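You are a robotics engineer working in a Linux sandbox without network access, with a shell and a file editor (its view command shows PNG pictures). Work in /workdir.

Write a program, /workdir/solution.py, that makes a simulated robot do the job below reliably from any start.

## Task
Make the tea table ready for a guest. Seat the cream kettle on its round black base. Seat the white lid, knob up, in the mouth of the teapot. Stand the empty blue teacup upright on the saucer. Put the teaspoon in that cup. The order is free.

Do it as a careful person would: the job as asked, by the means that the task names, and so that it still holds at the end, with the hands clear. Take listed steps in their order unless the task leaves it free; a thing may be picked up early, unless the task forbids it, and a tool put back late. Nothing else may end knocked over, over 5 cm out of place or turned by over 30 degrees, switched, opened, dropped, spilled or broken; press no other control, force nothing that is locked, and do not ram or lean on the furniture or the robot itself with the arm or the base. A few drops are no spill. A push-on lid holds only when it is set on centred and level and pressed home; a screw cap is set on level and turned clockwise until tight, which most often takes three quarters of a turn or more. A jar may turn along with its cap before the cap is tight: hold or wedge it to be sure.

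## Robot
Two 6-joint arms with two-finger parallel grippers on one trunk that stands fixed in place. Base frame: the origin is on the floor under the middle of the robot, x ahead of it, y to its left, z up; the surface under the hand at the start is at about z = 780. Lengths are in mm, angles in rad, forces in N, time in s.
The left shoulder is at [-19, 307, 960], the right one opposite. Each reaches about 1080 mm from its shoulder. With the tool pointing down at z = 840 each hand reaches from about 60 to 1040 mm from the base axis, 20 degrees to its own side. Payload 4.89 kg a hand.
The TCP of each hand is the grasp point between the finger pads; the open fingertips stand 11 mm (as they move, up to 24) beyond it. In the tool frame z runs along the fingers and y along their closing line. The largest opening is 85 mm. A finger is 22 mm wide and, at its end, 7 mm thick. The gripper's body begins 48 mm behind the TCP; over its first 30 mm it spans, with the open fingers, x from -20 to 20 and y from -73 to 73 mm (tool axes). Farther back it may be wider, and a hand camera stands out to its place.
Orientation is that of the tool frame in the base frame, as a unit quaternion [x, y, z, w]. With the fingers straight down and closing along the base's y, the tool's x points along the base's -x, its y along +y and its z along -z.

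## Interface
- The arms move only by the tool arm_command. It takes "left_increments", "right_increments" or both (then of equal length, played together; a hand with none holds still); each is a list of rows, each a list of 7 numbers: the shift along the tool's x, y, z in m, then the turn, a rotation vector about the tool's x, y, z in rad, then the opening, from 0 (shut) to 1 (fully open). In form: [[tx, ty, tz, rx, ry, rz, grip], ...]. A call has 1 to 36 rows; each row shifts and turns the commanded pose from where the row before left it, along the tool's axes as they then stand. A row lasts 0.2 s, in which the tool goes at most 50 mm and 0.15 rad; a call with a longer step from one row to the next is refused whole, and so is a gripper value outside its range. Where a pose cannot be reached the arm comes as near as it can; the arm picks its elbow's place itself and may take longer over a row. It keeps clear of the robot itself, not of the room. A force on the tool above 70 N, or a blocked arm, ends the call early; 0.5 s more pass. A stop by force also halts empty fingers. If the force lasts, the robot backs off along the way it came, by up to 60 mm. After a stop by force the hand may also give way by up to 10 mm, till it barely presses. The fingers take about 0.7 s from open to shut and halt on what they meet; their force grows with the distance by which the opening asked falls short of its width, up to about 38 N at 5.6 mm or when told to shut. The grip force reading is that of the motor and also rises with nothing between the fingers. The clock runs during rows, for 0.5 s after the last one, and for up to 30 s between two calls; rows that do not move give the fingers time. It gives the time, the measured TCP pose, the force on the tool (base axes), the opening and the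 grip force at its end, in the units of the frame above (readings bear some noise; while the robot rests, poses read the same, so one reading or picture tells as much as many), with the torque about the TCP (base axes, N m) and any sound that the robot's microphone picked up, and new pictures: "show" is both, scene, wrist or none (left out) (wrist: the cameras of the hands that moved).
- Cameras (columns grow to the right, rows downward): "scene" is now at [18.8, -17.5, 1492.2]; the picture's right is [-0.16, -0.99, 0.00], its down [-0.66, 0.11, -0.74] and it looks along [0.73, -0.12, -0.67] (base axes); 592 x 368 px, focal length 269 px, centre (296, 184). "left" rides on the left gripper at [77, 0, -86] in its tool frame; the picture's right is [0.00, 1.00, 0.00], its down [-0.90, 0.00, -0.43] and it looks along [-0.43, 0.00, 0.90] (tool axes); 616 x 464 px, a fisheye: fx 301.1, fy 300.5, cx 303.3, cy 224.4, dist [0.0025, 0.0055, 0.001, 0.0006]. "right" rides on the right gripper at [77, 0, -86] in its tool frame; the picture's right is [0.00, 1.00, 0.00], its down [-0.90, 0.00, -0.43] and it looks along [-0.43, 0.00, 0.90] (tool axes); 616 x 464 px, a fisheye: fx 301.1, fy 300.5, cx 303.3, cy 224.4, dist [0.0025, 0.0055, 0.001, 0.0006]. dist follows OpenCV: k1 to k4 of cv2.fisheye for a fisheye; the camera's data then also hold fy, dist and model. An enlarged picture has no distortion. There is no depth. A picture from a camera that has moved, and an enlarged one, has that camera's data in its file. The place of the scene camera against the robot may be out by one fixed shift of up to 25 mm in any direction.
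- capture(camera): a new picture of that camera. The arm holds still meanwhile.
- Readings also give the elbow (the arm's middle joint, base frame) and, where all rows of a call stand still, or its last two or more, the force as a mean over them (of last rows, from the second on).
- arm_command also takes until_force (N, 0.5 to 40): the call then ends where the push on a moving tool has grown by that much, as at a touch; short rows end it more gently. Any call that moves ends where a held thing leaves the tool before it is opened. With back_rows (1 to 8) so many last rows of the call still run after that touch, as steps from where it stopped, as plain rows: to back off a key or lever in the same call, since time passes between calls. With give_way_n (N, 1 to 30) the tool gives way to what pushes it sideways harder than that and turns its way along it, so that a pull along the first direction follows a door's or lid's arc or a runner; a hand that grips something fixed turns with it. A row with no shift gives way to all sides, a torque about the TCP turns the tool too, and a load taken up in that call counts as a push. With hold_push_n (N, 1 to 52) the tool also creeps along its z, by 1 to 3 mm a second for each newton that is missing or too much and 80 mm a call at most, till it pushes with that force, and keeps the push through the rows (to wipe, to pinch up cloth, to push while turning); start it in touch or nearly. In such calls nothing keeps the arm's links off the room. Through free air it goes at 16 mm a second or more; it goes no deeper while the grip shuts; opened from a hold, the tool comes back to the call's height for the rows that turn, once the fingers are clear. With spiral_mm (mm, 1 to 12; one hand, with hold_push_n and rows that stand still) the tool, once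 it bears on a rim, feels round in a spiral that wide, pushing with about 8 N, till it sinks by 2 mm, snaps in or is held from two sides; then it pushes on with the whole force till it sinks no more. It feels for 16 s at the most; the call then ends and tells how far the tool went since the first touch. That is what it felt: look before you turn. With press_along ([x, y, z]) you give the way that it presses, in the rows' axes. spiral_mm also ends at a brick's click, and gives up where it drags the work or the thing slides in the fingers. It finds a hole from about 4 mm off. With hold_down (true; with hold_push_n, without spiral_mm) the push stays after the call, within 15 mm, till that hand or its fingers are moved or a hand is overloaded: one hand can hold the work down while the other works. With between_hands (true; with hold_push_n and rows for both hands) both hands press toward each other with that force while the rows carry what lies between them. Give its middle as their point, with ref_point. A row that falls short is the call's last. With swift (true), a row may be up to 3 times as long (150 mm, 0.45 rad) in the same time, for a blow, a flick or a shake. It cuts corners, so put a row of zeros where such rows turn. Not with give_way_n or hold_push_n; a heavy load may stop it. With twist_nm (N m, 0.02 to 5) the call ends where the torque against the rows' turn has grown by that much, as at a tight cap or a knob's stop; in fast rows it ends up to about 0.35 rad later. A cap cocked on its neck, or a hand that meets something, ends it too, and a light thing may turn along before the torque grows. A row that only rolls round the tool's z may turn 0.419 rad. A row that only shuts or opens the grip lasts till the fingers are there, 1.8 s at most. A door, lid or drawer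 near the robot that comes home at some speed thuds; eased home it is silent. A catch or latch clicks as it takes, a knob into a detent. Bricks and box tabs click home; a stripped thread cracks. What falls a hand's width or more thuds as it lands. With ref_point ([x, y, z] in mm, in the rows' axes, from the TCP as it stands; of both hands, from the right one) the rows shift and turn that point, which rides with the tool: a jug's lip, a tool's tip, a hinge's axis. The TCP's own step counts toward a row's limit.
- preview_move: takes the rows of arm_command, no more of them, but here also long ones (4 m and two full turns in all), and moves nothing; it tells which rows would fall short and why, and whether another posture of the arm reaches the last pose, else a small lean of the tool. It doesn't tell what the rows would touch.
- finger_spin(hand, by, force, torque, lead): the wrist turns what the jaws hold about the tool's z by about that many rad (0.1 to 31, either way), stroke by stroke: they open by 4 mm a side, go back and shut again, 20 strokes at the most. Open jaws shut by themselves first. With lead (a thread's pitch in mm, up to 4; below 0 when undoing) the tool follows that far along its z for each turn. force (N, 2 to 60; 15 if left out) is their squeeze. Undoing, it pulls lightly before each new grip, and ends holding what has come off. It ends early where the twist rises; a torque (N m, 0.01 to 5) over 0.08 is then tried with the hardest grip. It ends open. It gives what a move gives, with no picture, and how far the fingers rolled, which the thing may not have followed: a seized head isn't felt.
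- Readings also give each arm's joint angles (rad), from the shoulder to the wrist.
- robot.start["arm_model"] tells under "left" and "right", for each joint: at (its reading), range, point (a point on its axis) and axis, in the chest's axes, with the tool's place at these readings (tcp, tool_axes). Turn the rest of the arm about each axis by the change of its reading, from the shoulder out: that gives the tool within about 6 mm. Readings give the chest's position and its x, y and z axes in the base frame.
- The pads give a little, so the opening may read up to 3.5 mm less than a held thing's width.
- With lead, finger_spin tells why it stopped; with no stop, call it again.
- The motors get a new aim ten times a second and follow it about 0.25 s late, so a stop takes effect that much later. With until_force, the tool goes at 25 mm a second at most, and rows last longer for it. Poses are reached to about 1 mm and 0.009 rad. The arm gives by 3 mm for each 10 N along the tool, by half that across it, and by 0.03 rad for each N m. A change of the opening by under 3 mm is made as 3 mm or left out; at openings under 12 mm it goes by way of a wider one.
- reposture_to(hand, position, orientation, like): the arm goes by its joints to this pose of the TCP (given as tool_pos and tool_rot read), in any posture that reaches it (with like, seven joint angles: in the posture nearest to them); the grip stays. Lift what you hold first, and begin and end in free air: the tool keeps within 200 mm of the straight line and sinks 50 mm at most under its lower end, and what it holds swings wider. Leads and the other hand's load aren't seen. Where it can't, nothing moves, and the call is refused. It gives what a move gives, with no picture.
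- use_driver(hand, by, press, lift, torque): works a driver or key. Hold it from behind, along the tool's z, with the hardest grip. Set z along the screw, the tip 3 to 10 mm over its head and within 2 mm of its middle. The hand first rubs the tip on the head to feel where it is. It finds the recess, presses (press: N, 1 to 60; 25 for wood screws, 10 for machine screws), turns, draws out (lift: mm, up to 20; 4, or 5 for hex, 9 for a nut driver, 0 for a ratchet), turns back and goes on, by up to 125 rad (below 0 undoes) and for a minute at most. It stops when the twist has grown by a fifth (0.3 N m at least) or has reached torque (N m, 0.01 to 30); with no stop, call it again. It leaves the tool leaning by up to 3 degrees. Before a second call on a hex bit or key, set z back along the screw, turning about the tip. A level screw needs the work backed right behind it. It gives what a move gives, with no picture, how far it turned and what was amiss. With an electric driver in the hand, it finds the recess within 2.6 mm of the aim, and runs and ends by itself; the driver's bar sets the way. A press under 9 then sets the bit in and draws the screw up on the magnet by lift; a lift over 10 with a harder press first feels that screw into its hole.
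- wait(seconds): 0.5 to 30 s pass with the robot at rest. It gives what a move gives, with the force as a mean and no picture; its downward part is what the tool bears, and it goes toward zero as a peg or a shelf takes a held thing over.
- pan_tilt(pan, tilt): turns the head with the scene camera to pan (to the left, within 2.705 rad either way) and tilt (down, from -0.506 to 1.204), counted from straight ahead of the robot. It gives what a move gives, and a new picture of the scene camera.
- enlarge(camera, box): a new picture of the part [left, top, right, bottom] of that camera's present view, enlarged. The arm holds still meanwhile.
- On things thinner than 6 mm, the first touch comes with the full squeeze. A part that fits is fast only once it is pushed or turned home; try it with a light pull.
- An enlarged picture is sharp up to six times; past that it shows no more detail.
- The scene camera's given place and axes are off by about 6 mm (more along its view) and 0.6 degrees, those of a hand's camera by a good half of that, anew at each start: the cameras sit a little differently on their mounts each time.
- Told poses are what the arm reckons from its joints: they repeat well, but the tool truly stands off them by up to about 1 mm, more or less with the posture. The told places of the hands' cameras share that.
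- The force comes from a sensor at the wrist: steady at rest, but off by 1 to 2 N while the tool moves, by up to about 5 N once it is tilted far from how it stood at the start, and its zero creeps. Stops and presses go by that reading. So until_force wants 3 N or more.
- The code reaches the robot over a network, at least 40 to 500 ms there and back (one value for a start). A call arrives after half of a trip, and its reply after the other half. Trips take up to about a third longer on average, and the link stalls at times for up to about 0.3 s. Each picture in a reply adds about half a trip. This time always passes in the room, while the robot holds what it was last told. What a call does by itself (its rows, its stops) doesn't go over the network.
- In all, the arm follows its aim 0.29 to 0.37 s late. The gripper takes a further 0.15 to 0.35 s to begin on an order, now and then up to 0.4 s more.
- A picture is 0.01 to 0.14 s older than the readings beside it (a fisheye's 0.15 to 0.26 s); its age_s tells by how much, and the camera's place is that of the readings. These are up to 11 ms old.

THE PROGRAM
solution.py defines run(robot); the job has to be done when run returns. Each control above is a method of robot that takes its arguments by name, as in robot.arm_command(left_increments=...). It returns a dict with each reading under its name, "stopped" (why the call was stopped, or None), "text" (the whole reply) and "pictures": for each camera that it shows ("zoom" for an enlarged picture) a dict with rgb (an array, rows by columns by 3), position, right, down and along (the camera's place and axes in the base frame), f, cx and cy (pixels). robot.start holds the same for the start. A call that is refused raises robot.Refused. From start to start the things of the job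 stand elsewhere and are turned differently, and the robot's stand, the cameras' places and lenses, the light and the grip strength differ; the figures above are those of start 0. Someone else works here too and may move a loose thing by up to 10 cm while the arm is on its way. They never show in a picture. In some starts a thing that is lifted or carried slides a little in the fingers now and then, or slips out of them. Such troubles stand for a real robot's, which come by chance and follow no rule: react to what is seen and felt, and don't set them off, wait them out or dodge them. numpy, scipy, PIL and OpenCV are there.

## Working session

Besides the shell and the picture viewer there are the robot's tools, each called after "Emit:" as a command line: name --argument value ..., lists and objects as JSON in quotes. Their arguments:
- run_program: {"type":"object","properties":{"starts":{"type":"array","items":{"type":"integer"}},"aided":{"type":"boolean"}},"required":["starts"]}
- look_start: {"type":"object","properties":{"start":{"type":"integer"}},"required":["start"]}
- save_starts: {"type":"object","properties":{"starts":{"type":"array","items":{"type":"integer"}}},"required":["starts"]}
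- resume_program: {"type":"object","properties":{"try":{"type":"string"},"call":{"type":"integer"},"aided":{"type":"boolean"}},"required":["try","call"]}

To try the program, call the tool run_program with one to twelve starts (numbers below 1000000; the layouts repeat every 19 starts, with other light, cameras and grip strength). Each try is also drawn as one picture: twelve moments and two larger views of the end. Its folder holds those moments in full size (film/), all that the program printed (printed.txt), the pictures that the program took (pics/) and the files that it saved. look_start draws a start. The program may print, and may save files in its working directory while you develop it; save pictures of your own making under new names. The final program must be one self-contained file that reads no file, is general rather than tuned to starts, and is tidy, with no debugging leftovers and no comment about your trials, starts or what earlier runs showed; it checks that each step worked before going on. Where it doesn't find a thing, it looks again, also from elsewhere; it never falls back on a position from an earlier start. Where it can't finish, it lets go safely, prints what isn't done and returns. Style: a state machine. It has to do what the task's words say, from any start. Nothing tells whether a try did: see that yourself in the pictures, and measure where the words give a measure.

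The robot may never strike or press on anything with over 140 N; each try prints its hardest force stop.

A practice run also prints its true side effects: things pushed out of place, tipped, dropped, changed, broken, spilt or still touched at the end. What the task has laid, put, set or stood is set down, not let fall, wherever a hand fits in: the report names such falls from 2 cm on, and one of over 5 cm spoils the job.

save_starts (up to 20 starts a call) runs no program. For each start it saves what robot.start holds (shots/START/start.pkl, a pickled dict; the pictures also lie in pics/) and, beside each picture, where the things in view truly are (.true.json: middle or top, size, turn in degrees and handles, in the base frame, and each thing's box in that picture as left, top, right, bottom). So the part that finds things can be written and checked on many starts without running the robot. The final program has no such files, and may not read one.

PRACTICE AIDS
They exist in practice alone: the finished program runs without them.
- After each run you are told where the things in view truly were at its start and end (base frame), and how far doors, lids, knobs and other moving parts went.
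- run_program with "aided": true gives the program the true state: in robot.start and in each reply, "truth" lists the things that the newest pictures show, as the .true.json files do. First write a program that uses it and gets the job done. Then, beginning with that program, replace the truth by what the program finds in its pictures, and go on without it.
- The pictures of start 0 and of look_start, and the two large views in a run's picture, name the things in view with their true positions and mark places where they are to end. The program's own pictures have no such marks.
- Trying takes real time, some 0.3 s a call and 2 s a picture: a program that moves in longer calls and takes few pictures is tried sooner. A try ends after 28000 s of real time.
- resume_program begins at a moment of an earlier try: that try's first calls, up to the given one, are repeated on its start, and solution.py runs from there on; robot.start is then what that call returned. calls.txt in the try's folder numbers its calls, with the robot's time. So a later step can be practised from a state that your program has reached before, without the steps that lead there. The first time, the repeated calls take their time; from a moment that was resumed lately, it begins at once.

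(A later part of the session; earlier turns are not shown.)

```bash
cd /workdir; cat parts/70_machine.py
```

```text
# ---------------------------------------------------------------- the state machine

State = Enum("State", "PREPARE SURVEY CHOOSE LOOK LEAD APPROACH GRASP CARRY LIFT_OVER ALIGN SET_DOWN RELEASE "
                      "CHECK RECOVER PARK PUT_DOWN INSPECT FINISH DONE")

# Views of the table: x and y of the point looked at (table frame), distance, lean, roll.
SURVEY_VIEWS = [(-260, 0, 460, 0, 0), (-100, 0, 370, 0, 1.5), (-60, 0, 400, 0, -1.5), (-60, 0, 440, 0.7, 0),
                (40, 120, 480, 0, 0), (260, 130, 480, 0, 0), (260, -120, 480, 0, 0)]
# Where one view is not enough: how far the next ones go aside and lean.
OTHER_SIDES = [(0.0, 0.0), (0.5, 0.35), (-0.5, 0.35)]
MOST_TRIES = 15
MOST_SURVEYS = 5
MOST_STEPS = 450


class TeaTable:
    def __init__(self, robot):
        self.robot = robot
        self.jobs = [CupJob(), SpoonJob(), LidJob(), KettleJob()]
        self.done = set()
        self.places = {}      # the pose of each thing that is known and not held
        self.lost = set()     # the things that were not found again
        self.surveys = 0
        self.room = self.arm = self.planner = None
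        self.job = self.plan = None
        self.way_out = 0.0    # how far the fingers have to draw back to be clear
        self.tare = 0.0       # the downward force read with the hand empty
        self.held = None      # the pose of the held thing in the tool's frame
        self.origin = None    # where it was taken from

    def run(self):
        state = State.PREPARE
        for step in range(MOST_STEPS, 0, -1):
            state = State.FINISH if step == 1 else state
            try:
                state = getattr(self, state.name.lower())()
            except (Trouble, self.robot.Refused) as trouble:
                print(f"{state.name.lower()}: {trouble}")
                state = {State.PREPARE: State.FINISH, State.FINISH: State.DONE}.get(state, State.RECOVER)
            if state is State.DONE:
                break
        for job in self.jobs:
            if job not in self.done:
                print(f"Not done: {job.words}.")

    # ------------------------------------------------------------ knowing where things are

    def note(self, shape, place):
        self.places[shape] = place
        self.lost.discard(shape)
        self.room.things[shape.name] = shape.cylinders(place)

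    def others(self, shape):
        """The things that may hide this one."""
        found = [(other, place) for other, place in self.places.items() if other is not shape]
        return found + ([] if self.held is None else [(self.job.thing, self.arm.tool @ self.held)])

    def refit(self, shape, place, pictures):
        """Lay the thing's contour on the pictures; one that rests on another may be raised, or else tilted."""
        others = self.others(shape)
        if shape is BASE and any(other is KETTLE and gap(there, place) < 30 for other, there in others):
            return place, 1.0  # Too little of it shows; the kettle's height tells that it is there.
        level = on_table(place)
        free = self.room.clearance(placed(level[None], shape.balls), [shape.name, "clutter"], floor=False)[0]
        rests = free < 0 and any(job.thing is shape for job in self.jobs)
        upright = shifted(level, rests * (place[2, 3] - TABLE_Z) * UP)
        fit, share = fit_edges(shape, upright, pictures, [6, 6, 6 * rests, 0, 0, 0.04 * bool(shape.marks)], others)
        leans = tilt_of(place) > 0.3
        if rests and (leans or share < shape.match + 0.2):
            loose = fit_loose(shape, place, pictures, others)
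            if leans or loose[1] > share + 0.06:
                fit, share = loose
        if shape is LID and likeness(shape.patches[:1], fit[None], pictures)[0] < 0.6:
            return place, 0.0  # The teapot's open mouth has the lid's outline, but is dark.
        return fit, share

    def confirm(self, shape, pictures):
        """Is the thing still where it was last seen? If so its place is refined."""
        place, share = self.refit(shape, self.places[shape], pictures)
        if share >= shape.match:
            self.note(shape, place)
        return share >= shape.match

    def spot(self, shape, pictures, near=None):
        """Is the thing seen, at its last place or elsewhere? If so its place is noted."""
        beside = [name for job in self.jobs if shape.name in job.touching for name in job.touching]
        place, sure = find(shape, pictures, self.room, near, beside=beside if shape in self.places else ())
        guesses = ([self.places[shape]] if shape in self.places else []) + [place] * int(sure >= shape.sure)
        place, share = max((self.refit(shape, guess, pictures) for guess in guesses),
                           key=lambda fit: fit[1], default=(None, 0.0))
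        if share >= shape.match:
            self.note(shape, place)
        return share >= shape.match

    def view(self, shape, aside, lean):
        centre = apply(self.places[shape], shape.middle)
        return self.arm.look_at(centre, shape.size + 100, 220 + 1.5 * shape.size, lean + 0.002 * shape.size, aside,
                                without=self.job.touching)

    def locate(self, shape):
        """Look at the thing from close by, if need be from other sides, and see to its neighbours too."""
        for aside, lean in OTHER_SIDES:
            picture = self.view(shape, aside, lean)
            if self.spot(shape, [picture], self.places[shape]):
                break
        else:
            self.lost.add(shape)
            raise Trouble(f"the {shape.name} is not near its last place")
        for other, place in self.others(shape):
            in_view = visible_contour(other, place, picture, self.others(other))[2] > 0.6
            if in_view and other not in (self.job.thing, self.job.target) and not self.confirm(other, [picture]):
                self.spot(other, [picture], place)

    def require_target_seated(self):
        """A target that was itself put in place has to be there still."""
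        for job in [job for job in self.done if job.thing is self.job.target]:
            if job.misfit(self.places[job.thing], self.places[job.target]) > 2:
                self.done.remove(job)
                raise Trouble(f"the {job.thing.name} has left the {job.target.name}")

    def require_seated(self, tolerance):
        """Look whether the job's thing sits as it should, from further sides before saying no."""
        job, pictures = self.job, []
        for aside, lean in OTHER_SIDES:
            pictures.append(self.view(job.thing, aside, lean))
            seen = [self.confirm(shape, pictures) for shape in (job.thing, job.target)]
            if all(seen) and job.misfit(self.places[job.thing], self.places[job.target]) <= tolerance:
                self.done.add(job)
                return
        raise Trouble(f"the {job.thing.name} does not sit as it should")

    # ------------------------------------------------------------ the hand and what it holds

    def hold(self, held):
        self.held = held
        self.arm.load = np.zeros((0, 4)) if held is None else placed(held[None], self.job.thing.balls)[0]

    def has_grip(self):
        return self.job.widths[0] < self.arm.width < self.job.widths[1]

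    def is_burdened(self):
        return self.arm.burden - self.tare > 5

    def hover(self, handling, tool):
        """Wait short of the tool's pose (in the thing's frame); tells whether the thing is still there."""
        arm, thing = self.arm, self.job.thing
        arm.set_opening(handling.opening)
        arm.go(drawn_back(self.places[thing] @ tool, handling.approach), handling.flipped)
        arm.rest()
        before = self.places[thing]
        return self.spot(thing, [arm.snap()], before) and length(apply(self.places[thing] - before, thing.middle)) < 9

    def take(self, tool):
        """Feel the way to the tool's pose and shut the fingers there."""
        arm = self.arm
        self.way_out, self.tare = length(tool[:3, 3] - arm.tool[:3, 3]), arm.burden
        left = arm.feel(tool, 4, 6)
        if left > 4:
            raise Trouble("the fingers met something on their way")
        if not left:
            arm.settle(tool)
        arm.set_opening(0.0)
        if not self.has_grip():
            raise Trouble(f"the fingers missed the {self.job.thing.name}")

    def press(self, tool):
        """Feel the way toward the tool's pose till the shut fingers touch; gives the pose in which they press."""
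        arm = self.arm
        self.way_out, self.tare = length(tool[:3, 3] - arm.tool[:3, 3]), arm.burden
        if arm.feel(drawn_back(tool, 18), 4, 6):
            raise Trouble("the fingers met something on their way")
        arm.feel(tool, 1.2, self.job.touch)
        return shifted(arm.tool, -UP)

    def see_held(self):
        """Take a picture and measure how the thing lies in the fingers."""
        thing = self.job.thing
        self.arm.rest()
        if not self.has_grip():
            raise Trouble(f"the {thing.name} has left the fingers")
        picture = self.arm.snap()
        place, share = fit_loose(thing, picture.tool @ self.held, [picture], self.places.items())
        if share < thing.match:
            raise Trouble(f"the {thing.name} is not seen in the fingers")
        self.hold(np.linalg.inv(picture.tool) @ place)
        change = self.plan.grip.shut @ self.held
        if tilt_of(change) > self.job.swing or change[2, 3] < -self.job.slip:
            raise Trouble(f"the {thing.name} has slid in the fingers")
        return picture

    def way_to_seat(self):
        """The way that brings the held thing over its seat; another seat is taken if need be."""
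        found = self.planner.way_to_seat(self.job, self.held, self.places[self.job.target], self.plan.seat)
        if found is None:
            raise Trouble(f"no clear way to the {self.job.target.name}")
        self.plan.seat, way = found
        return way

    def seated_tool(self):
        return self.places[self.job.target] @ self.plan.seat @ np.linalg.inv(self.held)

    def lower(self, tool):
        """Bring the held thing down to about the tool's pose, till it stands."""
        arm, job, above = self.arm, self.job, shifted(tool, 10 * UP)
        if arm.tool[2, 3] > above[2, 3]:
            if arm.feel(above, 3, job.touch + 2):
                return
            arm.settle(above)
        arm.feel(shifted(tool, -job.overrun * UP), 1.2, job.touch)

    def let_go(self):
        """Open the fingers and draw them back, once nothing hangs on them; note where the thing should be."""
        arm, job = self.arm, self.job
        if self.held is not None:
            place, target = arm.tool @ self.held, self.places[job.target]
            if gap(place, target) > 30:
                place = job.astray(place, target)
            elif not self.has_grip():
                place = target @ self.plan.seat
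            self.note(job.thing, place)
            self.hold(None)
        arm.set_opening(max(job.opening, arm.opening))
        for _ in range(10):
            if self.is_burdened():
                arm.set_opening(FULL_OPENING)
                arm.feel(shifted(arm.tool, -6 * UP), 2, 20)
        self.draw_back()

    def draw_back(self):
        arm = self.arm
        self.way_out = arm.feel(drawn_back(arm.tool, self.way_out), 5, 8)
        if self.way_out:
            arm.set_opening(min(arm.opening + 17, FULL_OPENING))
            raise Trouble("the fingers caught on something as they left")

    # ------------------------------------------------------------ states

    def prepare(self):
        """Find the table, choose the nearer arm, and take the other out of the way."""
        start = self.robot.start
        pictures = [Picture(start["pictures"]["scene"])] + [
            Picture(start["pictures"][side], Arm(self.robot, side, None).tool) for side in ("left", "right")]
        table = find_table(pictures)
        for pan in (0.0, -0.8, 0.8):
            if table is None:
                pictures.append(Picture(self.robot.pan_tilt(pan=pan, tilt=0.7)["pictures"]["scene"]))
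                table = find_table(pictures)
        if table is None:
            raise Trouble("the table is not seen")
        self.room = Room(table)
        self.room.things["unseen"] = [(*table.pose[:2, 3], 540, TABLE_Z, TABLE_Z + 235)]
        sides = ("left", "right") if table.pose[1, 3] > 0 else ("right", "left")
        self.arm, idle = (Arm(self.robot, side, self.room) for side in sides)
        self.planner = Planner(self.arm)
        idle.go(pose(idle.kinematics.shoulder + [340, 170 * idle.kinematics.sign, 240], tool_axes(0.0)))
        return State.SURVEY

    def survey(self):
        """Look over the whole table, each time from other sides; the first time calibrates the camera."""
        arm, table = self.arm, self.room.table
        aside, more = OTHER_SIDES[self.surveys % len(OTHER_SIDES)]
        self.surveys += 1
        pictures = [arm.look_at(apply(table.pose, [x, y, 0]), 300, distance, max(lean, more), aside, roll, ["unseen"])
                    for x, y, distance, lean, roll in SURVEY_VIEWS]
        if "unseen" in self.room.things:
            error = calibrate(pictures, table)
            if error is None:
                raise Trouble("the pictures of the table do not agree")
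            arm.camera_error = error
            for picture in pictures:
                picture.correct(error)
            self.room = arm.room = Room(find_table(pictures) or table)
        for shape in SHAPES:
            self.spot(shape, pictures)
        self.room.things["clutter"] = find_clutter(pictures, self.room)
        return State.CHOOSE

    def choose(self):
        """Take the next job; one that keeps failing lets the others go first, and the spoon waits for its cup."""
        left = [job for job in self.jobs if job not in self.done and job.tries < MOST_TRIES]
        left = [job for job in left if not any(other.thing is job.target for other in left)]
        if not left:
            return State.INSPECT
        job = self.job = min(left, key=lambda job: job.tries // 3)
        if {job.thing, job.target} <= self.places.keys() - self.lost:
            return State.LOOK
        job.tries += 2
        return State.SURVEY if self.surveys < MOST_SURVEYS else State.CHOOSE

    def look(self):
        """See where the job's two things are now, and plan the grip and the seat."""
        job = self.job
        job.tries += 1
        self.locate(job.thing)
        self.locate(job.target)
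        if job.misfit(self.places[job.thing], self.places[job.target]) <= 1:
            return State.CHECK
        self.require_target_seated()
        self.plan = self.planner.plan(job, self.places[job.thing], self.places[job.target])
        return State.LEAD if self.plan is None else State.APPROACH

    def lead(self):
        """Slide the thing over the table to where the hand can get at it."""
        arm, job, thing = self.arm, self.job, self.job.thing
        tools = self.planner.plan_lead(job, self.places[thing]) if job.leading else None
        if tools is None:
            raise Trouble(f"no grip on the {thing.name} is within reach")
        tools = np.linalg.inv(self.places[thing]) @ tools
        if not self.hover(job.leading, tools[0]):
            return State.CHOOSE
        way, pinches = self.places[thing] @ tools, job.leading.opening > 0
        if pinches:
            self.take(way[0])
        else:
            way[:, :3, 3] += (self.press(way[0]) - way[0])[:3, 3]
        arm.feel(way, 5, 25 if pinches else 10)
        self.note(thing, on_table(arm.tool @ np.linalg.inv(tools[0])))
        if pinches:
            self.let_go()
        else:
            self.draw_back()
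        return State.CHOOSE

    def approach(self):
        return State.GRASP if self.hover(self.job, self.plan.grip.coming) else State.CHOOSE

    def grasp(self):
        job, grip = self.job, self.plan.grip
        self.take(self.places[job.thing] @ grip.coming)
        self.origin = self.places.pop(job.thing)
        del self.room.things[job.thing.name]
        self.hold(np.linalg.inv(grip.shut))
        self.arm.move(shifted(self.arm.tool, job.lift * UP), 6)
        return State.CARRY

    def carry(self):
        """See that the thing is held well, and take it a leg nearer to its target, low over the table."""
        job = self.job
        self.see_held()
        stop = self.planner.low_stop(job, self.way_to_seat(), self.held)
        if stop is None:
            return State.LIFT_OVER
        self.arm.move(stop, 30, job.guard)
        return State.CARRY

    def lift_over(self):
        self.arm.move(self.way_to_seat()[1:], 30, self.job.guard)
        return State.ALIGN

    def align(self):
        """Over the target: measure the held thing again, and the target too if it shows from here."""
        target, picture = self.job.target, self.see_held()
        in_view = visible_contour(target, self.places[target], picture, self.others(target))[2] > 0.15
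        if in_view and not (self.confirm(target, [picture]) or self.spot(target, [picture], self.places[target])):
            raise Trouble(f"the {target.name} is no longer there")
        self.require_target_seated()
        above = shifted(self.seated_tool(), self.job.rise * UP)
        if length(above[:3, 3] - self.arm.tool[:3, 3]) > 12:
            self.job.tries += 1
            return State.LIFT_OVER if self.job.tries < MOST_TRIES else State.RECOVER
        self.arm.move(above, 5)
        return State.SET_DOWN

    def set_down(self):
        """Lower the thing till it touches; it is let go only if it has come down to its seat."""
        job = self.job
        self.lower(self.seated_tool())
        if job.shows_seated:
            self.see_held()
        if job.misfit(self.arm.tool @ self.held, self.places[job.target]) > 1.3:
            raise Trouble(f"the {job.thing.name} did not come down to its seat")
        return State.RELEASE

    def release(self):
        self.let_go()
        return State.CHECK

    def check(self):
        self.require_seated(1.0)
        return State.CHOOSE

    def recover(self):
        """After any trouble: be rid of what is held, get the hand clear, and start the job anew."""
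        if self.held is None:
            return State.PUT_DOWN if self.way_out else State.CHOOSE
        self.job.tries += 1
        try:
            self.see_held()
        except Trouble:
            return State.PUT_DOWN
        return State.PARK if self.job.tries <= MOST_TRIES else State.PUT_DOWN

    def park(self):
        """Take the held thing back to a free part of the table."""
        arm, job = self.arm, self.job
        missing = job.rise - (arm.tool[2, 3] - self.seated_tool()[2, 3])
        if missing > 2 and gap(arm.tool, self.seated_tool()) < 30:
            arm.move(shifted(arm.tool, missing * UP), 6)
            self.see_held()
        way = self.planner.way_back(job, self.held, self.origin)
        if way is None:
            return State.PUT_DOWN
        arm.move(way[1:], 30, job.guard)
        self.lower(shifted(way[-1], -job.lift * UP))
        self.let_go()
        return State.CHOOSE

    def put_down(self):
        """Lower what may be held right where it is, till the hand bears none of it, and let go."""
        arm = self.arm
        if self.held is not None and (self.has_grip() or self.is_burdened()):
            self.lower(shifted(arm.tool, (TABLE_Z + self.plan.grip.shut[2, 3] - arm.tool[2, 3]) * UP))
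            if self.is_burdened():
                arm.feel(shifted(arm.tool, -45 * UP), 1.5, arm.burden - self.tare + 4)
        self.let_go()
        return State.CHOOSE

    def inspect(self):
        """Look at all that was done once more; what no longer holds is taken up again."""
        for self.job in [job for job in self.jobs if job in self.done]:
            self.done.remove(self.job)
            self.job.tries += 1
            self.require_seated(1.4)
        return State.FINISH

    def finish(self):
        """Leave the hand empty and well above the table."""
        if self.way_out:
            self.put_down()
        if self.arm is not None:
            self.arm.go(self.arm.rest_pose(self.arm.flipped), self.arm.flipped)
        return State.DONE


def run(robot):
    TeaTable(robot).run()
```

```bash
cd /workdir; cat parts/50_arm.py; cat dev/driver.py; cat dev/build.sh; cat dev/seg.sh; cat dev/ed.py
```

```text
# ---------------------------------------------------------------- the arm and the room

JOINTS = [0, 1, 3, 4, 5, 6]
RETREATS = [(70, 0), (0, 90), (60, 80), (20, 200), (150, 60), (150, 200), (260, 150), (260, 300)]
VIEW_CHANGES = sorted(
    (lean + 0.4 * abs(swing) + farther / 500 + 0.15 * abs(spin), lean, swing, farther, spin)
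    for lean, swing, farther, spin in product(
        np.arange(0, 1.1, 0.1), (0, -0.3, 0.3, -0.6, 0.6), (0, 60, 130), (0, -1.4, 1.4)))


class Kinematics:
    """A six-joint arm with three parallel joints. Works on whole arrays of poses or postures."""

    def __init__(self, start, side):
        model = start["arm_model"][side]
        points, axes = np.array(model["point"])[JOINTS], np.array(model["axis"])[JOINTS]
        self.sign = 1.0 if side == "right" else -1.0
        self.shoulder = points[0] + start["chest position"]
        self.upper, self.fore = length(np.cross(points[2:4] - points[1:3], axes[1]))
        self.offset = abs((points[4] - points[0]) @ axes[1])
        self.wrist = abs((points[5] - points[4]) @ axes[4])
        self.hand = abs((model["tcp"] - points[4]) @ axes[5])
        self.low, self.high = np.array(model["range"])[JOINTS].T + [[0.08], [-0.08]]

    def outward(self, point):
        return bearing(point - self.shoulder)

    def forward(self, q):
        """The tool's poses, and spheres that enclose the links."""
        azimuth = self.sign * q[:, 0]
        out, inward = heading(azimuth), self.sign * heading(azimuth + np.pi / 2)

        def pitched(angle):
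            return out * np.sin(angle)[:, None] + UP * np.cos(angle)[:, None]

        elbow = self.shoulder + self.upper * pitched(q[:, 1])
        bend = elbow + self.fore * pitched(q[:, 1] + q[:, 2])
        pitch = q[:, 1] + q[:, 2] - q[:, 3]
        link = pitched(pitch + np.pi / 2)
        first = bend + self.offset * inward
        second = first + self.wrist * link
        z = inward * np.cos(q[:, 4:5]) - pitched(pitch) * np.sin(q[:, 4:5])
        x = -link * np.cos(q[:, 5:]) - self.sign * np.cross(z, link) * np.sin(q[:, 5:])
        tools = np.tile(np.eye(4), (len(q), 1, 1))
        tools[:, :3] = np.stack([x, np.cross(z, x), z, second + self.hand * z], -1)
        balls = [(elbow, 70), (elbow + self.offset * inward, 75), (bend - 10 * inward, 55),
                 ((bend + first) / 2, 50), (first - 15 * link, 55), ((first + second) / 2, 50),
                 (second - 15 * z, 55)]
        balls += [(elbow + share * (bend - elbow), 55) for share in (0.2, 0.4, 0.6, 0.8)]
        return tools, np.stack([np.c_[centre, np.full(len(q), radius)] for centre, radius in balls], 1)

    def inverse(self, tools, flipped):
        """The joint angles for these poses, and whether each is within easy reach."""
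        x, z = tools[:, :3, 0], tools[:, :3, 2]
        second = tools[:, :3, 3] - self.hand * z - self.shoulder
        radius = np.maximum(length(second[:, :2]), self.offset)
        azimuth = bearing(second) - self.sign * np.arcsin(self.offset / radius)
        out, inward = heading(azimuth), self.sign * heading(azimuth + np.pi / 2)
        way = -1.0 if flipped else 1.0
        q5 = way * np.arccos(np.clip(dot(z, inward), -1, 1))
        pitch = np.arctan2(-way * dot(z, out), -way * z[:, 2])
        link = out * np.cos(pitch)[:, None] - UP * np.sin(pitch)[:, None]
        first = second - self.wrist * link
        ahead, above = dot(first, out), first[:, 2]
        cosine = (ahead ** 2 + above ** 2 - self.upper ** 2 - self.fore ** 2) / (2 * self.upper * self.fore)
        q3 = np.arccos(np.clip(cosine, -1, 1))
        q2 = np.arctan2(ahead, above) - np.arctan2(self.fore * np.sin(q3), self.upper + self.fore * np.cos(q3))
        middle = (self.low[3] + self.high[3]) / 2
        q4 = middle + wrap(q2 + q3 - pitch - middle)
        q6 = self.sign * np.arctan2(-dot(x, np.cross(z, link)), -dot(x, link))
        q = np.stack([self.sign * azimuth, q2, q3, q4, q5, q6], -1)
        easy = (q3 > 0.22) & (np.abs(np.sin(q5)) > 0.3) & (radius > 300)
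        return q, easy & (q > self.low).all(-1) & (q < self.high).all(-1)


def gripper_balls(opening):
    """Spheres (x, y, z, radius) in the tool frame that enclose the hand and its camera."""
    tip, half = fingertip(opening), opening / 2
    finger = np.array([(6, half + 3.5, tip - 5, 5), (-6, half + 3.5, tip - 5, 5),
                       (5, half + 5, tip - 18, 7), (-5, half + 5, tip - 18, 7),
                       (0, half + 15, tip - 40, 16), (0, half / 2 + 34, -45, 18), (0, 42 + opening / 10, -68, 22)])
    body = [(0, 0, -70, 26), (0, 0, -100, 42), (0, 0, -145, 44), (0, 0, -195, 48),
            (-42, 0, -85, 22), (55, 0, -100, 14), (81, 0, -95, 22)]
    return np.vstack([finger, finger * [1, -1, 1, 1], body])


class Room:
    """What is in the way: the table, upright cylinders on it, walls behind it and furniture beside it."""

    def __init__(self, table):
        self.table = table
        self.things = {}
        self.walls = []
        for axis, way in product((0, 1), (-1, 1)):
            normal = way * table.pose[:3, axis]
            distance = normal @ table.pose[:3, 3] + TABLE_SIZE[axis] / 2
            if distance > 0:
                self.walls.append((normal, distance + 25, axis == 0))

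    def clearance(self, balls, without=(), floor=True):
        """The least distance of the spheres (last but one axis) from the room."""
        centres, z = balls[..., :3], balls[..., 2]
        free = np.hypot(np.maximum(self.table.inset(centres) + 230, 0), np.maximum(z - TABLE_Z - 100, 0))
        if floor:
            free = np.minimum(free, z - TABLE_Z)
        for normal, distance, has_shelf in self.walls:
            ahead = distance - centres @ normal
            depth, under = (170, 1360) if has_shelf else (50, 1300)
            free = np.minimum(free, np.minimum(ahead, np.maximum(ahead - depth, under - z)))
        return (np.minimum(free, self.distance(centres, without)) - balls[..., 3]).min(-1)

    def cylinders(self, without):
        return np.reshape([row for name, rows in self.things.items() if name not in without for row in rows], (-1, 5))

    def distance(self, points, without=()):
        """How far each point is from the things on the table."""
        x, y, radius, low, high = self.cylinders(without).T
        aside = np.hypot(points[..., 0:1] - x, points[..., 1:2] - y) - radius
        over = np.maximum(low - points[..., 2:], points[..., 2:] - high)
        outside = np.hypot(np.maximum(aside, 0), np.maximum(over, 0))
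        return (outside + np.minimum(np.maximum(aside, over), 0)).min(-1, initial=np.inf)


class Arm:
    """One arm with its hand and camera: plans its ways through the room and follows them."""

    def __init__(self, robot, side, room):
        self.robot, self.side, self.room = robot, side, room
        self.kinematics = Kinematics(robot.start, side)
        self.state = robot.start
        self.opening = min(self.width, FULL_OPENING)
        self.camera_error = np.zeros(6)
        self.load = np.zeros((0, 4))

    def reading(self, name):
        return np.array(self.state[f"{self.side}_{name}"], float)

    @property
    def tool(self):
        return pose(self.reading("tool_pos"), Rotation.from_quat(self.reading("tool_rot")).as_matrix())

    @property
    def posture(self):
        return self.reading("joint angles")[JOINTS]

    @property
    def flipped(self):
        return self.posture[4] < 0

    @property
    def width(self):
        return float(self.reading("width"))

    @property
    def burden(self):
        return -self.reading("contact_force")[2]

    def clearance(self, postures, opening, load=None, without=(), floor=True):
        tools, links = self.kinematics.forward(postures)
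        hand = placed(tools, np.vstack([gripper_balls(opening), self.load if load is None else load]))
        return np.minimum(self.room.clearance(links, without), self.room.clearance(hand, without, floor))

    def leeway(self, tools, opening, flipped=False, load=None, **options):
        """The least clearance on the way through these poses; far below zero if out of reach."""
        postures, easy = self.kinematics.inverse(tools, flipped)
        if not easy.all() or (np.abs(np.diff(postures, axis=0)) > 1).any():
            return -1000.0
        return self.clearance(postures, opening, load, **options).min()

    def command(self, rows, **options):
        self.state = self.robot.arm_command(**{f"{self.side}_increments": rows}, **options)
        return self.state["stopped"]

    def follow(self, tools, step, force=None):
        """Move through the poses by that many mm a row, easing in and out. Tells why it stopped."""
        options = {"until_force": force} if force else {}
        tools = np.concatenate([self.tool[None], tools])
        spins = Rotation.from_matrix(tools[:, :3, :3])
        legs = np.maximum(length(np.diff(tools[:, :3, 3], axis=0)) / step,
                          (spins[:-1].inv() * spins[1:]).magnitude() / min(0.135, step / 150))
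        way = np.r_[0, np.cumsum(legs + 1e-9)]
        count = int(way[-1]) + (3 if step > 5 and way[-1] > 1 else 1)
        pace = np.minimum(1, (np.minimum(np.arange(count), np.arange(count)[::-1]) + 1) / 3 + (step <= 5))
        at = np.minimum(np.r_[0, np.cumsum(pace)] / pace.sum() * way[-1], way[-1])
        spins = Slerp(way, spins)(at)
        places = np.stack([np.interp(at, way, tools[:, i, 3]) for i in range(3)], -1)
        rows = np.c_[spins[:-1].inv().apply(np.diff(places, axis=0)) / 1000,
                     (spins[:-1].inv() * spins[1:]).as_rotvec(),
                     np.full(count, self.opening / FULL_OPENING)].tolist()
        for first in range(0, count, 36):
            stopped = self.command(rows[first:first + 36], **options)
            if stopped:
                return stopped
        return None

    def move(self, tools, step=45.0, force=None):
        """Follow the poses to their end, or raise."""
        tools = tools.reshape(-1, 4, 4)
        stopped = self.follow(tools, step, force)
        if stopped:
            raise Trouble(f"a move was cut short ({stopped})")
        if length(self.tool[:3, 3] - tools[-1, :3, 3]) > 12:
            raise Trouble("a move fell short of its goal")

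    def feel(self, tool, step, force):
        """Move slowly to a pose, but stop at a touch. Tells how much of the way is left."""
        stopped = self.follow(tool.reshape(-1, 4, 4), step, force)
        return length(self.tool[:3, 3] - tool.reshape(-1, 4, 4)[-1, :3, 3]) if stopped else 0.0

    def settle(self, goal):
        """Take out what the last move left over."""
        for _ in range(2):
            rest = np.linalg.inv(self.tool) @ goal
            if length(rest[:3, 3]) > 0.7 or length(turn_vector(rest[:3, :3])) > 0.005:
                self.move(goal, 10)

    def set_opening(self, opening):
        self.opening = opening
        self.command([[0, 0, 0, 0, 0, 0, opening / FULL_OPENING]] * 2)

    def rest(self, seconds=0.5):
        self.state = self.robot.wait(seconds=seconds)

    def retreats(self, posture):
        """The posture itself, and those with the tool raised and drawn toward the robot."""
        tool = self.kinematics.forward(posture[None])[0][0]
        home = -heading(self.kinematics.outward(tool[:3, 3]))
        tools = np.array([shifted(tool, up * UP + back * home) for up, back in RETREATS])
        postures, easy = self.kinematics.inverse(tools, posture[4] < 0)
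        return [posture, *postures[easy & (np.abs(postures[:, 5] - posture[5]) < 1.5)]]

    def escape(self, posture, opening):
        """Postures that lead from this one into the open, each the roomiest in plain reach of the last."""
        way = [posture]
        for spread in (0.1, 0.2, 0.3, 0.3, 0.3):
            near = way[-1] + spread * TRIALS[1:300] ** 3
            near = np.r_[way[-1:], near[self.kinematics.inverse(self.kinematics.forward(near)[0], posture[4] < 0)[1]]]
            free = np.array([self.clearance(leg, opening) for leg in np.linspace(way[-1], near, 8)])
            if free[0, 0] < 80:
                way.append(near[np.where(free.min(0) > min(free[0, 0] - 0.5, 20), free[-1], -np.inf).argmax()])
        return way

    def route(self, goal):
        """Postures from here to the goal's posture that keep clear of the room, or None."""
        opening = max(self.opening, min(self.width, FULL_OPENING))
        at_ends = self.clearance(np.stack([self.posture, goal]), opening).min()
        best = (min(at_ends - 1, 8.0), None)
        for tight in (False, True):
            out, back = (self.escape(end, opening) if tight else [end] for end in (self.posture, goal))
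            ways = [out + [a, b] + back[::-1] for a, b in product(self.retreats(out[-1]), self.retreats(back[-1]))]
            for way in sorted(ways, key=lambda way: length(np.diff(way, axis=0)[:, :4]).sum()):
                postures = trace(way, 0.04)
                best = max(best, (self.clearance(postures, opening).min(), postures), key=lambda entry: entry[0])
                if best[1] is not None and best[0] >= min(at_ends - 1, 20.0):
                    return best[1]
        return best[1]

    def go(self, tool, flipped=False):
        """Bring the tool to a pose in free air."""
        if flipped != self.flipped:
            self.flip_wrist()
        postures, easy = self.kinematics.inverse(tool[None], flipped)
        way = self.route(postures[0]) if easy[0] else None
        if way is None:
            raise Trouble("no clear way for the arm")
        self.move(np.concatenate([self.kinematics.forward(way)[0], tool[None]]))

    def rest_pose(self, flipped):
        """A pose high over the table and close to the robot."""
        azimuth = self.kinematics.outward(self.room.table.pose[:3, 3]) - self.kinematics.sign * 0.2
        return pose(self.kinematics.shoulder + 600 * heading(azimuth) + 330 * UP,
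                    tool_axes(azimuth, 1.2, np.pi * flipped))

    def flip_wrist(self):
        """Change to the wrist's other posture."""
        flipped = self.flipped
        self.go(self.rest_pose(flipped), flipped)
        after = self.rest_pose(not flipped)
        like = np.insert(self.kinematics.inverse(after[None], not flipped)[0][0], 2, 0.0)
        self.state = self.robot.reposture_to(
            hand=self.side, position=after[:3, 3].tolist(), like=like.tolist(),
            orientation=Rotation.from_matrix(after[:3, :3]).as_quat().tolist())
        if self.flipped == flipped:
            raise Trouble("the wrist did not change its posture")

    def snap(self, centre=None, radius=None):
        """An undistorted picture of the ball around the centre, or of all ahead of the fingers."""
        lens, tool = self.robot.start["pictures"][self.side], self.tool
        height, width = lens["rgb"].shape[:2]
        box = np.array([0.16 * width, 0, 0.84 * width, 0.66 * height])
        if centre is not None:
            ray = apply(np.linalg.inv(tool), centre) - CAMERA_AT
            side = np.array([ray[1], ray @ np.cross(CAMERA_ALONG, [0, 1, 0])])
            middle = (lens["cx"], lens["cy"]) + lens["f"] * unit(side) * np.arctan2(length(side), ray @ CAMERA_ALONG)
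            half = lens["f"] * np.clip(radius / length(ray), 0.15, 0.7)
            middle = np.clip(middle, 30, (width - 30, height - 30))
            box = np.clip(np.r_[middle - half, middle + half], 0, (width, height, width, height))
        reply = self.robot.enlarge(camera=self.side, box=[int(edge) for edge in box])
        picture = Picture(reply["pictures"]["zoom"], tool, min(self.width, FULL_OPENING))
        picture.correct(self.camera_error)
        picture.balance(self.room.table)
        return picture

    def view_pose(self, centre, azimuth, lean, distance, roll=0.0):
        """The pose from which the camera sees the centre clear of the fingers, leaning by that much."""
        aim = turn([0, -0.2, 0]) @ UP
        axes = tool_axes(azimuth, lean, roll) @ turn([0, 0.2, 0])
        return pose(centre - axes @ (CAMERA_AT + distance * aim), axes)

    def look_at(self, centre, radius, distance, lean=0.0, aside=0.0, roll=0.0, without=()):
        """Take a picture from the free viewpoint that comes nearest to the one asked for."""
        azimuth = self.kinematics.outward(centre) + aside
        targets = centre + ring(radius / 2, 0.0, 8)
        best = (np.inf, None)
        for cost, more, swing, farther, spin in VIEW_CHANGES:
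            if cost >= best[0]:
                break
            tool = self.view_pose(centre, azimuth + swing, lean + more, distance + farther, roll + spin)
            if self.leeway(tool[None], FULL_OPENING) > 25:
                sight = np.linspace(apply(tool, CAMERA_AT), targets, 25)[:-2]
                hidden = (self.room.distance(sight, without) < 0).any(0).mean()
                best = min(best, (cost + 1.5 * hidden, tool), key=lambda entry: entry[0])
        if best[1] is None:
            raise Trouble("no free viewpoint")
        self.go(best[1])
        self.rest()
        return self.snap(centre, radius)


import sys; sys.path.insert(0,'/workdir/dev')
from spy import *
def run(robot): run_logged(robot)
cd /workdir; cat parts/*.py > dev/core.py
# sh dev/seg.sh run from to : log lines between call numbers
awk -v a=$2 -v b=$3 '/^[A-Z_]+ .*#[0-9]+ t=/{match($0,/#[0-9]+/);n=substr($0,RSTART+1,RLENGTH-1)+0} n>=a&&n<b' /workdir/runs/$1/log.txt | sed 's/^     / /; s/  */ /g' | cut -c1-${4:-170}
def edit(p,*pairs):
    p='/workdir/parts/'+p;s=open(p).read()
    for a,b in pairs:
        assert s.count(a)==1,(p,a,s.count(a))
        s=s.replace(a,b)
    open(p,'w').write(s)
def between(p,a,b,new):
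    p='/workdir/parts/'+p;s=open(p).read()
    assert s.count(a)==1,(p,a,s.count(a));i=s.index(a);j=s.index(b,i+1) if b else len(s)
    open(p,'w').write(s[:i]+new+s[j:])
```

```bash
cd /workdir; cat parts/10_head.py parts/40_shapes.py; cat dev/summ.py
```

```text
"""Make the tea table ready: cup on saucer, spoon in cup, lid in teapot, kettle on base.

One arm does the work, the one nearer to the table. Its camera is calibrated on the specks of
the table top; things are found by their known shapes and colours. A state machine then takes
each job through look, grasp, carry, set down and check. Lengths are in mm, angles in rad.
"""
from dataclasses import dataclass
from enum import Enum
from itertools import product

import cv2
import numpy as np
from scipy.ndimage import gaussian_filter1d, maximum_filter1d
from scipy.optimize import least_squares
from scipy.spatial.transform import Rotation, Slerp

UP = np.array([0.0, 0.0, 1.0])

TABLE_Z = 840.0
TABLE_SIZE = np.array([890.0, 530.0])

FULL_OPENING = 85.0
CAMERA_AT = np.array([77.0, 0.0, -86.0])
CAMERA_ALONG = np.array([-0.4323, 0.0, 0.9018])


class Trouble(Exception):
    """A step did not work out as it should."""


# ---------------------------------------------------------------- geometry

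def unit(v):
    v = np.asarray(v, float)
    return v / (np.linalg.norm(v, axis=-1, keepdims=True) + 1e-12)


def length(v):
    return np.linalg.norm(v, axis=-1)


def dot(a, b):
    return (a * b).sum(-1)


def wrap(angle):
    return (angle + np.pi) % (2 * np.pi) - np.pi


def heading(angle):
    return np.stack([np.cos(angle), np.sin(angle), np.zeros_like(angle, float)], -1)


def bearing(v):
    return np.arctan2(v[..., 1], v[..., 0])


def turn(rotation_vector):
    return Rotation.from_rotvec(rotation_vector).as_matrix()


def turn_vector(matrix):
    return Rotation.from_matrix(matrix).as_rotvec()


def pose(position, rotation=np.eye(3)):
    matrix = np.eye(4)
    matrix[:3, :3], matrix[:3, 3] = rotation, position
    return matrix


def standing(x, y, height=0.0, yaw=0.0):
    """The pose of an upright thing whose foot is at that height over the table."""
    return pose([x, y, TABLE_Z + height], turn(yaw * UP))


def on_table(place):
    """The same place, but upright and on the table."""
    return standing(*place[:2, 3], yaw=yaw_of(place))


def spun(yaw):
    return pose(np.zeros(3), turn(yaw * UP))


def shifted(start, shift):
    return pose(start[:3, 3] + shift, start[:3, :3])


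def drawn_back(tool, distance):
    return shifted(tool, -distance * tool[:3, 2])


def apply(matrix, points):
    return np.asarray(points, float) @ matrix[:3, :3].T + matrix[:3, 3]


def placed(poses, points):
    """The points, or spheres (x, y, z, radius), as they lie at each of the poses."""
    moved = np.tile(np.asarray(points, float), (len(poses), 1, 1))
    moved[..., :3] = points[:, :3] @ poses[:, :3, :3].transpose(0, 2, 1) + poses[:, None, :3, 3]
    return moved


def yaw_of(matrix):
    return bearing(matrix[:3, 0])


def tilt_of(matrix):
    return np.arccos(np.clip(matrix[2, 2], -1, 1))


def gap(a, b):
    """The level distance between two poses."""
    return length(a[:2, 3] - b[:2, 3])


def tool_axes(azimuth, lean=0.0, roll=0.0):
    """Fingers leaning from straight down toward the azimuth; without roll the camera trails."""
    z = heading(azimuth) * np.sin(lean) - UP * np.cos(lean)
    y = heading(azimuth + np.pi / 2)
    return np.column_stack([np.cross(y, z), y, z]) @ turn(roll * UP)


def line(*corners, spacing=12.0):
    """Poses along straight lines from corner to corner."""
    path = [corners[0][None]]
    for a, b in zip(corners, corners[1:]):
        swing = turn_vector(a[:3, :3].T @ b[:3, :3])
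        count = 1 + int(max(length(b[:3, 3] - a[:3, 3]), 250 * length(swing)) / spacing)
        share = np.linspace(0, 1, count + 1)[1:, None]
        leg = np.tile(np.eye(4), (count, 1, 1))
        leg[:, :3, :3] = a[:3, :3] @ turn(share * swing)
        leg[:, :3, 3] = a[:3, 3] + share * (b[:3, 3] - a[:3, 3])
        path.append(leg)
    return np.concatenate(path)


def ring(radius, height, count, phase=0.0):
    return heading(phase + np.arange(count) * 2 * np.pi / count) * radius + height * UP


def trace(corners, spacing):
    """Evenly spaced points along a line through the corners."""
    corners = np.asarray(corners, float)
    way = np.r_[0, np.cumsum(length(np.diff(corners, axis=0)))]
    at = np.linspace(0, way[-1], 1 + int(np.ceil(way[-1] / spacing)))
    return np.stack([np.interp(at, way, column) for column in corners.T], -1)


def fingertip(opening):
    """How far the fingertips stand beyond the TCP at this opening."""
    return np.sqrt(57.0 ** 2 - (opening / 2 - 6) ** 2) - 33


# ---------------------------------------------------------------- the things and their shapes

def flat(corners, yaw=0.0):
    """Points given as (radius, height) in an upright plane through the axis."""
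    radius, height = np.asarray(corners, float).T
    return radius[:, None] * heading(yaw) + height[:, None] * UP


def rings(corners, count):
    return np.concatenate([ring(radius, height, count, i) for i, (radius, height) in enumerate(corners)])


def mirrored(half):
    return np.r_[half, (np.array(half) * [1, -1, 1])[::-1]]


class Shape:
    """A round body with tubes on it. Its frame stands in the middle of its foot, x toward its handle.

    profile: (radius, height) from foot to top. hollow: radius and floor of the space inside.
    rims: circles that show as edges from all sides. tubes: (centre line, radius).
    fittings: (offset, shape) of round parts off its axis. bulges: further spheres that take up room.
    patches and marks: (colour, points) that tell where it stands and how it is turned.
    sure: the least score with which it counts as found. match: the least share of its contour on edges.
    """

    def __init__(self, name, patches=(), marks=(), profile=(), hollow=(0, 999), rims=(), tubes=(), fittings=(),
                 bulges=(), sure=0.4, match=0.6):
        self.name, self.patches, self.marks, self.sure, self.match = name, patches, marks, sure, match
        self.hollow, self.rims, self.fittings = hollow, rims, fittings
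        self.profile = np.array(profile, float).reshape(-1, 2)
        self.tubes = [(trace(corners, 4.0), radius) for corners, radius in tubes]
        self.extras = np.array([(*centre, max(radius, 3.0)) for corners, radius in tubes
                                for centre in trace(corners, 1.5 * max(radius, 8.0))] + list(bulges)).reshape(-1, 4)
        skin = [(*centre, 4.0) for radius, height in (trace(profile, 14.0) if profile else ())
                for centre in ring(max(radius - 4, 0), max(height, 4), 1 + int(radius / 2))]
        self.balls = np.r_[self.extras, np.reshape(skin, (-1, 4))]
        self.middle = (self.balls[:, :3].min(0) + self.balls[:, :3].max(0)) / 2
        self.size = (length(self.balls[:, :3] - self.middle) + self.balls[:, 3]).max()

    def cylinders(self, place):
        """Upright cylinders (x, y, radius, low, high) that enclose it."""
        found = [(x, y, radius, z - radius, z + radius) for x, y, z, radius in placed(place[None], self.extras)[0]]
        for (r0, z0), (r1, z1) in zip(self.profile, self.profile[1:]):
            x, y, z = apply(place, (z0 + z1) / 2 * UP)
            half = abs(z1 - z0) / 2 + max(r0, r1) * np.sin(tilt_of(place))
            found.append((x, y, max(r0, r1), z - half, z + half))
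        return np.array(found)

    def hides(self, eye, points):
        """Which points the round body hides from the eye."""
        if not len(self.profile):
            return np.zeros(len(points), bool)
        radius, height = self.profile.T
        rays, reach = unit(eye - points), np.hypot(radius.max(), np.ptp(height) / 2)
        entry = np.maximum(dot(self.middle * UP - points, rays) - reach, 0)
        way = points + (entry + np.linspace(1.2, np.sqrt(2 * reach), 36)[:, None] ** 2)[..., None] * rays
        r, z = length(way[..., :2]), way[..., 2]
        outside_hollow = np.maximum(r - self.hollow[0], self.hollow[1] - z)
        return (np.minimum(np.interp(z, height, radius, -9, -9) - r, outside_hollow) > 0.5).any(0)

    def contour(self, eye):
        """The points that the eye sees as edges, each with the direction across its edge."""
        found = [np.hstack(part.contour(eye - offset)) + (*offset, 0, 0, 0) for offset, part in self.fittings]

        def add(centres, tangents, radius=0.0):
            across = unit(np.cross(tangents, eye - centres))
            found.extend(np.c_[centres + radius * way * across, way * across] for way in (1, -1)[:1 + (radius > 0)])

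        def circle(radius, height):
            points = ring(radius, height, 20 + int(radius))
            return points, np.cross(UP, points), unit(points * [1, 1, 0])

        for centres, radius in self.tubes:
            add(centres, np.gradient(centres, axis=0), radius)
        for rim in self.rims:
            add(*circle(*rim)[:2])
        if not len(self.profile):
            return np.hsplit(np.concatenate(found), 2)
        faces = np.r_[[(0, -1)], unit(np.diff(self.profile, axis=0) @ [[0, -1], [1, 0]]), [(0, 1)]]
        for corner, below, above in zip(self.profile, faces, faces[1:]):
            points, tangents, out = circle(*corner)
            turning = np.prod([dot(out * face[0] + UP * face[1], eye - points) for face in (below, above)], 0) < 0
            if tuple(corner) not in self.rims:
                add(points[turning], tangents[turning])
        for low, high, (out, up) in zip(self.profile, self.profile[1:], faces[1:]):
            cosine = (low[0] - up * (eye[2] - low[1]) / (out + 1e-9)) / (length(eye[:2]) + 1e-9)
            for way in (-1, 1) if abs(cosine) < 1 else ():
                side = flat(trace([low, high], 4.0)[1:], bearing(eye) + way * np.arccos(cosine))
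                add(side, flat([high - low], bearing(side[0])))
        found = np.concatenate(found)
        return np.hsplit(found[~self.hides(eye, found[:, :3])], 2)


CUP_FORM = dict(
    profile=[(21.8, 0), (24, 8), (36.7, 21.8), (40.9, 47), (41.7, 55.5)], hollow=(38.5, 20),
    rims=[(41.7, 55.5), (38.8, 55.5)])
CUP = Shape(
    "cup", **CUP_FORM, tubes=[(flat([(43, 48), (53, 52), (61, 48), (63, 38), (55, 26), (40, 20)]), 3.6)],
    patches=[("blue", rings([(40, 55)], 20)), ("grey", rings([(12, 55), (28, 55)], 8))],
    marks=[("blue", flat([(49, 51), (53, 52), (57, 50), (61, 48), (63, 42)]))])
FULL_CUP = Shape(
    "full cup", **CUP_FORM, bulges=[(0, 0, 5, 52)],
    patches=[("tea", rings([(5, 40), (15, 40)], 6)), ("grey", rings([(35, 52)], 12))])
SAUCER = Shape(
    "saucer", profile=[(40, 0), (68, 15.5)], hollow=(66, 4), rims=[(68, 15.5), (39.4, 5.2)],
    patches=[("table", rings([(53, 12)], 12)), ("edge", rings([(68, 15.5)], 24)), ("flower", rings([(18, 5)], 8))],
    match=0.55)
SPOON = Shape(
    "spoon", tubes=[(mirrored([(118, 0, 2.5), (115, 4.4, 2.5), (103, 4.5, 2), (88, 4.2, 3.5), (68, 3.1, 7.8),
                               (48, 2, 12.2), (33, 1.6, 12.6), (24, 3.2, 10.8), (18, 8.9, 9.5), (10, 12.6, 10),
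                               (0, 13.9, 10), (-10, 11.5, 10.2), (-18, 7, 10.8), (-22, 0, 10.8)]), 0.0)],
    bulges=[(0, 0, 8, 8)],
    patches=[("grey", rings([(3, 9), (9, 9)], 5)), ("table", rings([(30, 5)], 12))],
    marks=[("grey", flat(trace([(68, 8), (88, 3.5), (112, 2)], 6))),
           ("table", mirrored(trace([(40, 13, 4), (115, 15, 2)], 15)))], sure=0.5)
LID_KNOB = [(6, 24.8), (5, 29), (9.7, 33.5), (9.2, 38.4), (6.9, 40.4)]
LID = Shape(  # Its knob counts twice, as its edge hardly shows against the teapot.
    "lid", profile=[(36, 0), (36, 7), (42.8, 8.4), (42.8, 10.5), (27, 18), *LID_KNOB],
    fittings=[((0, 0, 0), Shape("knob", profile=LID_KNOB))],
    patches=[("pale", rings([(15, 21), (35, 14)], 10)), ("table", rings([(54, 8)], 16))], sure=0.6, match=0.48)
TEAPOT = Shape(
    "teapot", profile=[(44.6, 0), (53, 11.6), (67.7, 41), (70.8, 57), (69.4, 73.5), (61.6, 99.5), (55.7, 107),
                       (42.6, 111.5), (41.5, 117.5)], hollow=(39.5, 90), rims=[(39.1, 117), (39.1, 111)],
    tubes=[(flat([(72, 93), (90, 95), (107, 88), (118, 72), (112, 54), (90, 39), (70, 30)]), 8.0),
           (flat([(-90, 66), (-107, 96), (-121, 115)]), 8.0)],
    patches=[("pale", rings([(50, 109), (45, 112)], 10)), ("shade", rings([(10, 117), (26, 117)], 6)),
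             ("table", rings([(100, 10)], 16))],
    marks=[("pale", flat([(80, 95), (92, 95), (104, 90), (114, 79), (118, 68), (-100, 85), (-115, 107)]))],
    match=0.5)
BASE = Shape(
    "base", profile=[(89.8, 2), (89.8, 23)], hollow=(80, 16), rims=[(89.8, 23)],
    patches=[("dark", rings([(30, 20), (60, 20), (82, 22)], 10)), ("table", rings([(104, 12)], 16))])
KETTLE = Shape(
    "kettle", profile=[(78.3, 3.5), (78.9, 18.4), (70.3, 103), (59.6, 193.8), (58.5, 196.8), (58.7, 200.1),
                       (52.7, 204.7), (22, 208)], rims=[(78.9, 18.4), (59.6, 193.8), (58.5, 196.8)],
    tubes=[(flat([(66, 178), (96.8, 180.2), (110.5, 174.6), (119.8, 162.1), (122.1, 150.2), (125.2, 69.6),
                  (123, 57.5), (112, 46), (84, 38)]), 11.3), (mirrored([(61.4, 13, 199.4)]), 3.2)],
    fittings=[((-12.7, 0, 0), Shape("knob", profile=[(5.7, 209.4), (4.6, 214.7), (10.5, 219), (10.7, 224.3),
                                                     (8.5, 227)]))],
    bulges=[(-13, 0, 218, 14), (-62, 0, 188, 16), (49, -81, 20, 12), (58, -97, 20, 18)],
    patches=[("dark", rings([(15, 206), (45, 202)], 8)), ("pale", rings([(68, 130), (75, 60)], 12))],
    marks=[("dark", flat(trace([(80, 180), (111, 175), (122.5, 150), (126, 72)], 15)))], match=0.55)
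SHAPES = (KETTLE, BASE, TEAPOT, CUP, FULL_CUP, LID, SAUCER, SPOON)


"""compact summary of runs: python dev/summ.py 017"""
import sys,glob,re
for d in sorted(glob.glob(f'/workdir/runs/{sys.argv[1]}*')):
    try: L=open(d+'/log.txt').read().splitlines()
    except FileNotFoundError: continue
    out=[];job=None
    for l in L:
        m=re.match(r'([A-Z_]+) (\S*) ?#(\d+) t=(\d+)',l)
        if m:
            last=m
            if m[1] in('LOOK',): out.append(f'{m[2]}#{m[3]}')
            elif m[1] in('SURVEY','TURN','PARK','PUT_DOWN','INSPECT'): out.append(m[1])
        elif not l.startswith(' '): out.append('!!'+l[:110])
    print(d.split('/')[-1],' '.join(out),f'end #{last[3]} t={last[4]}')
```

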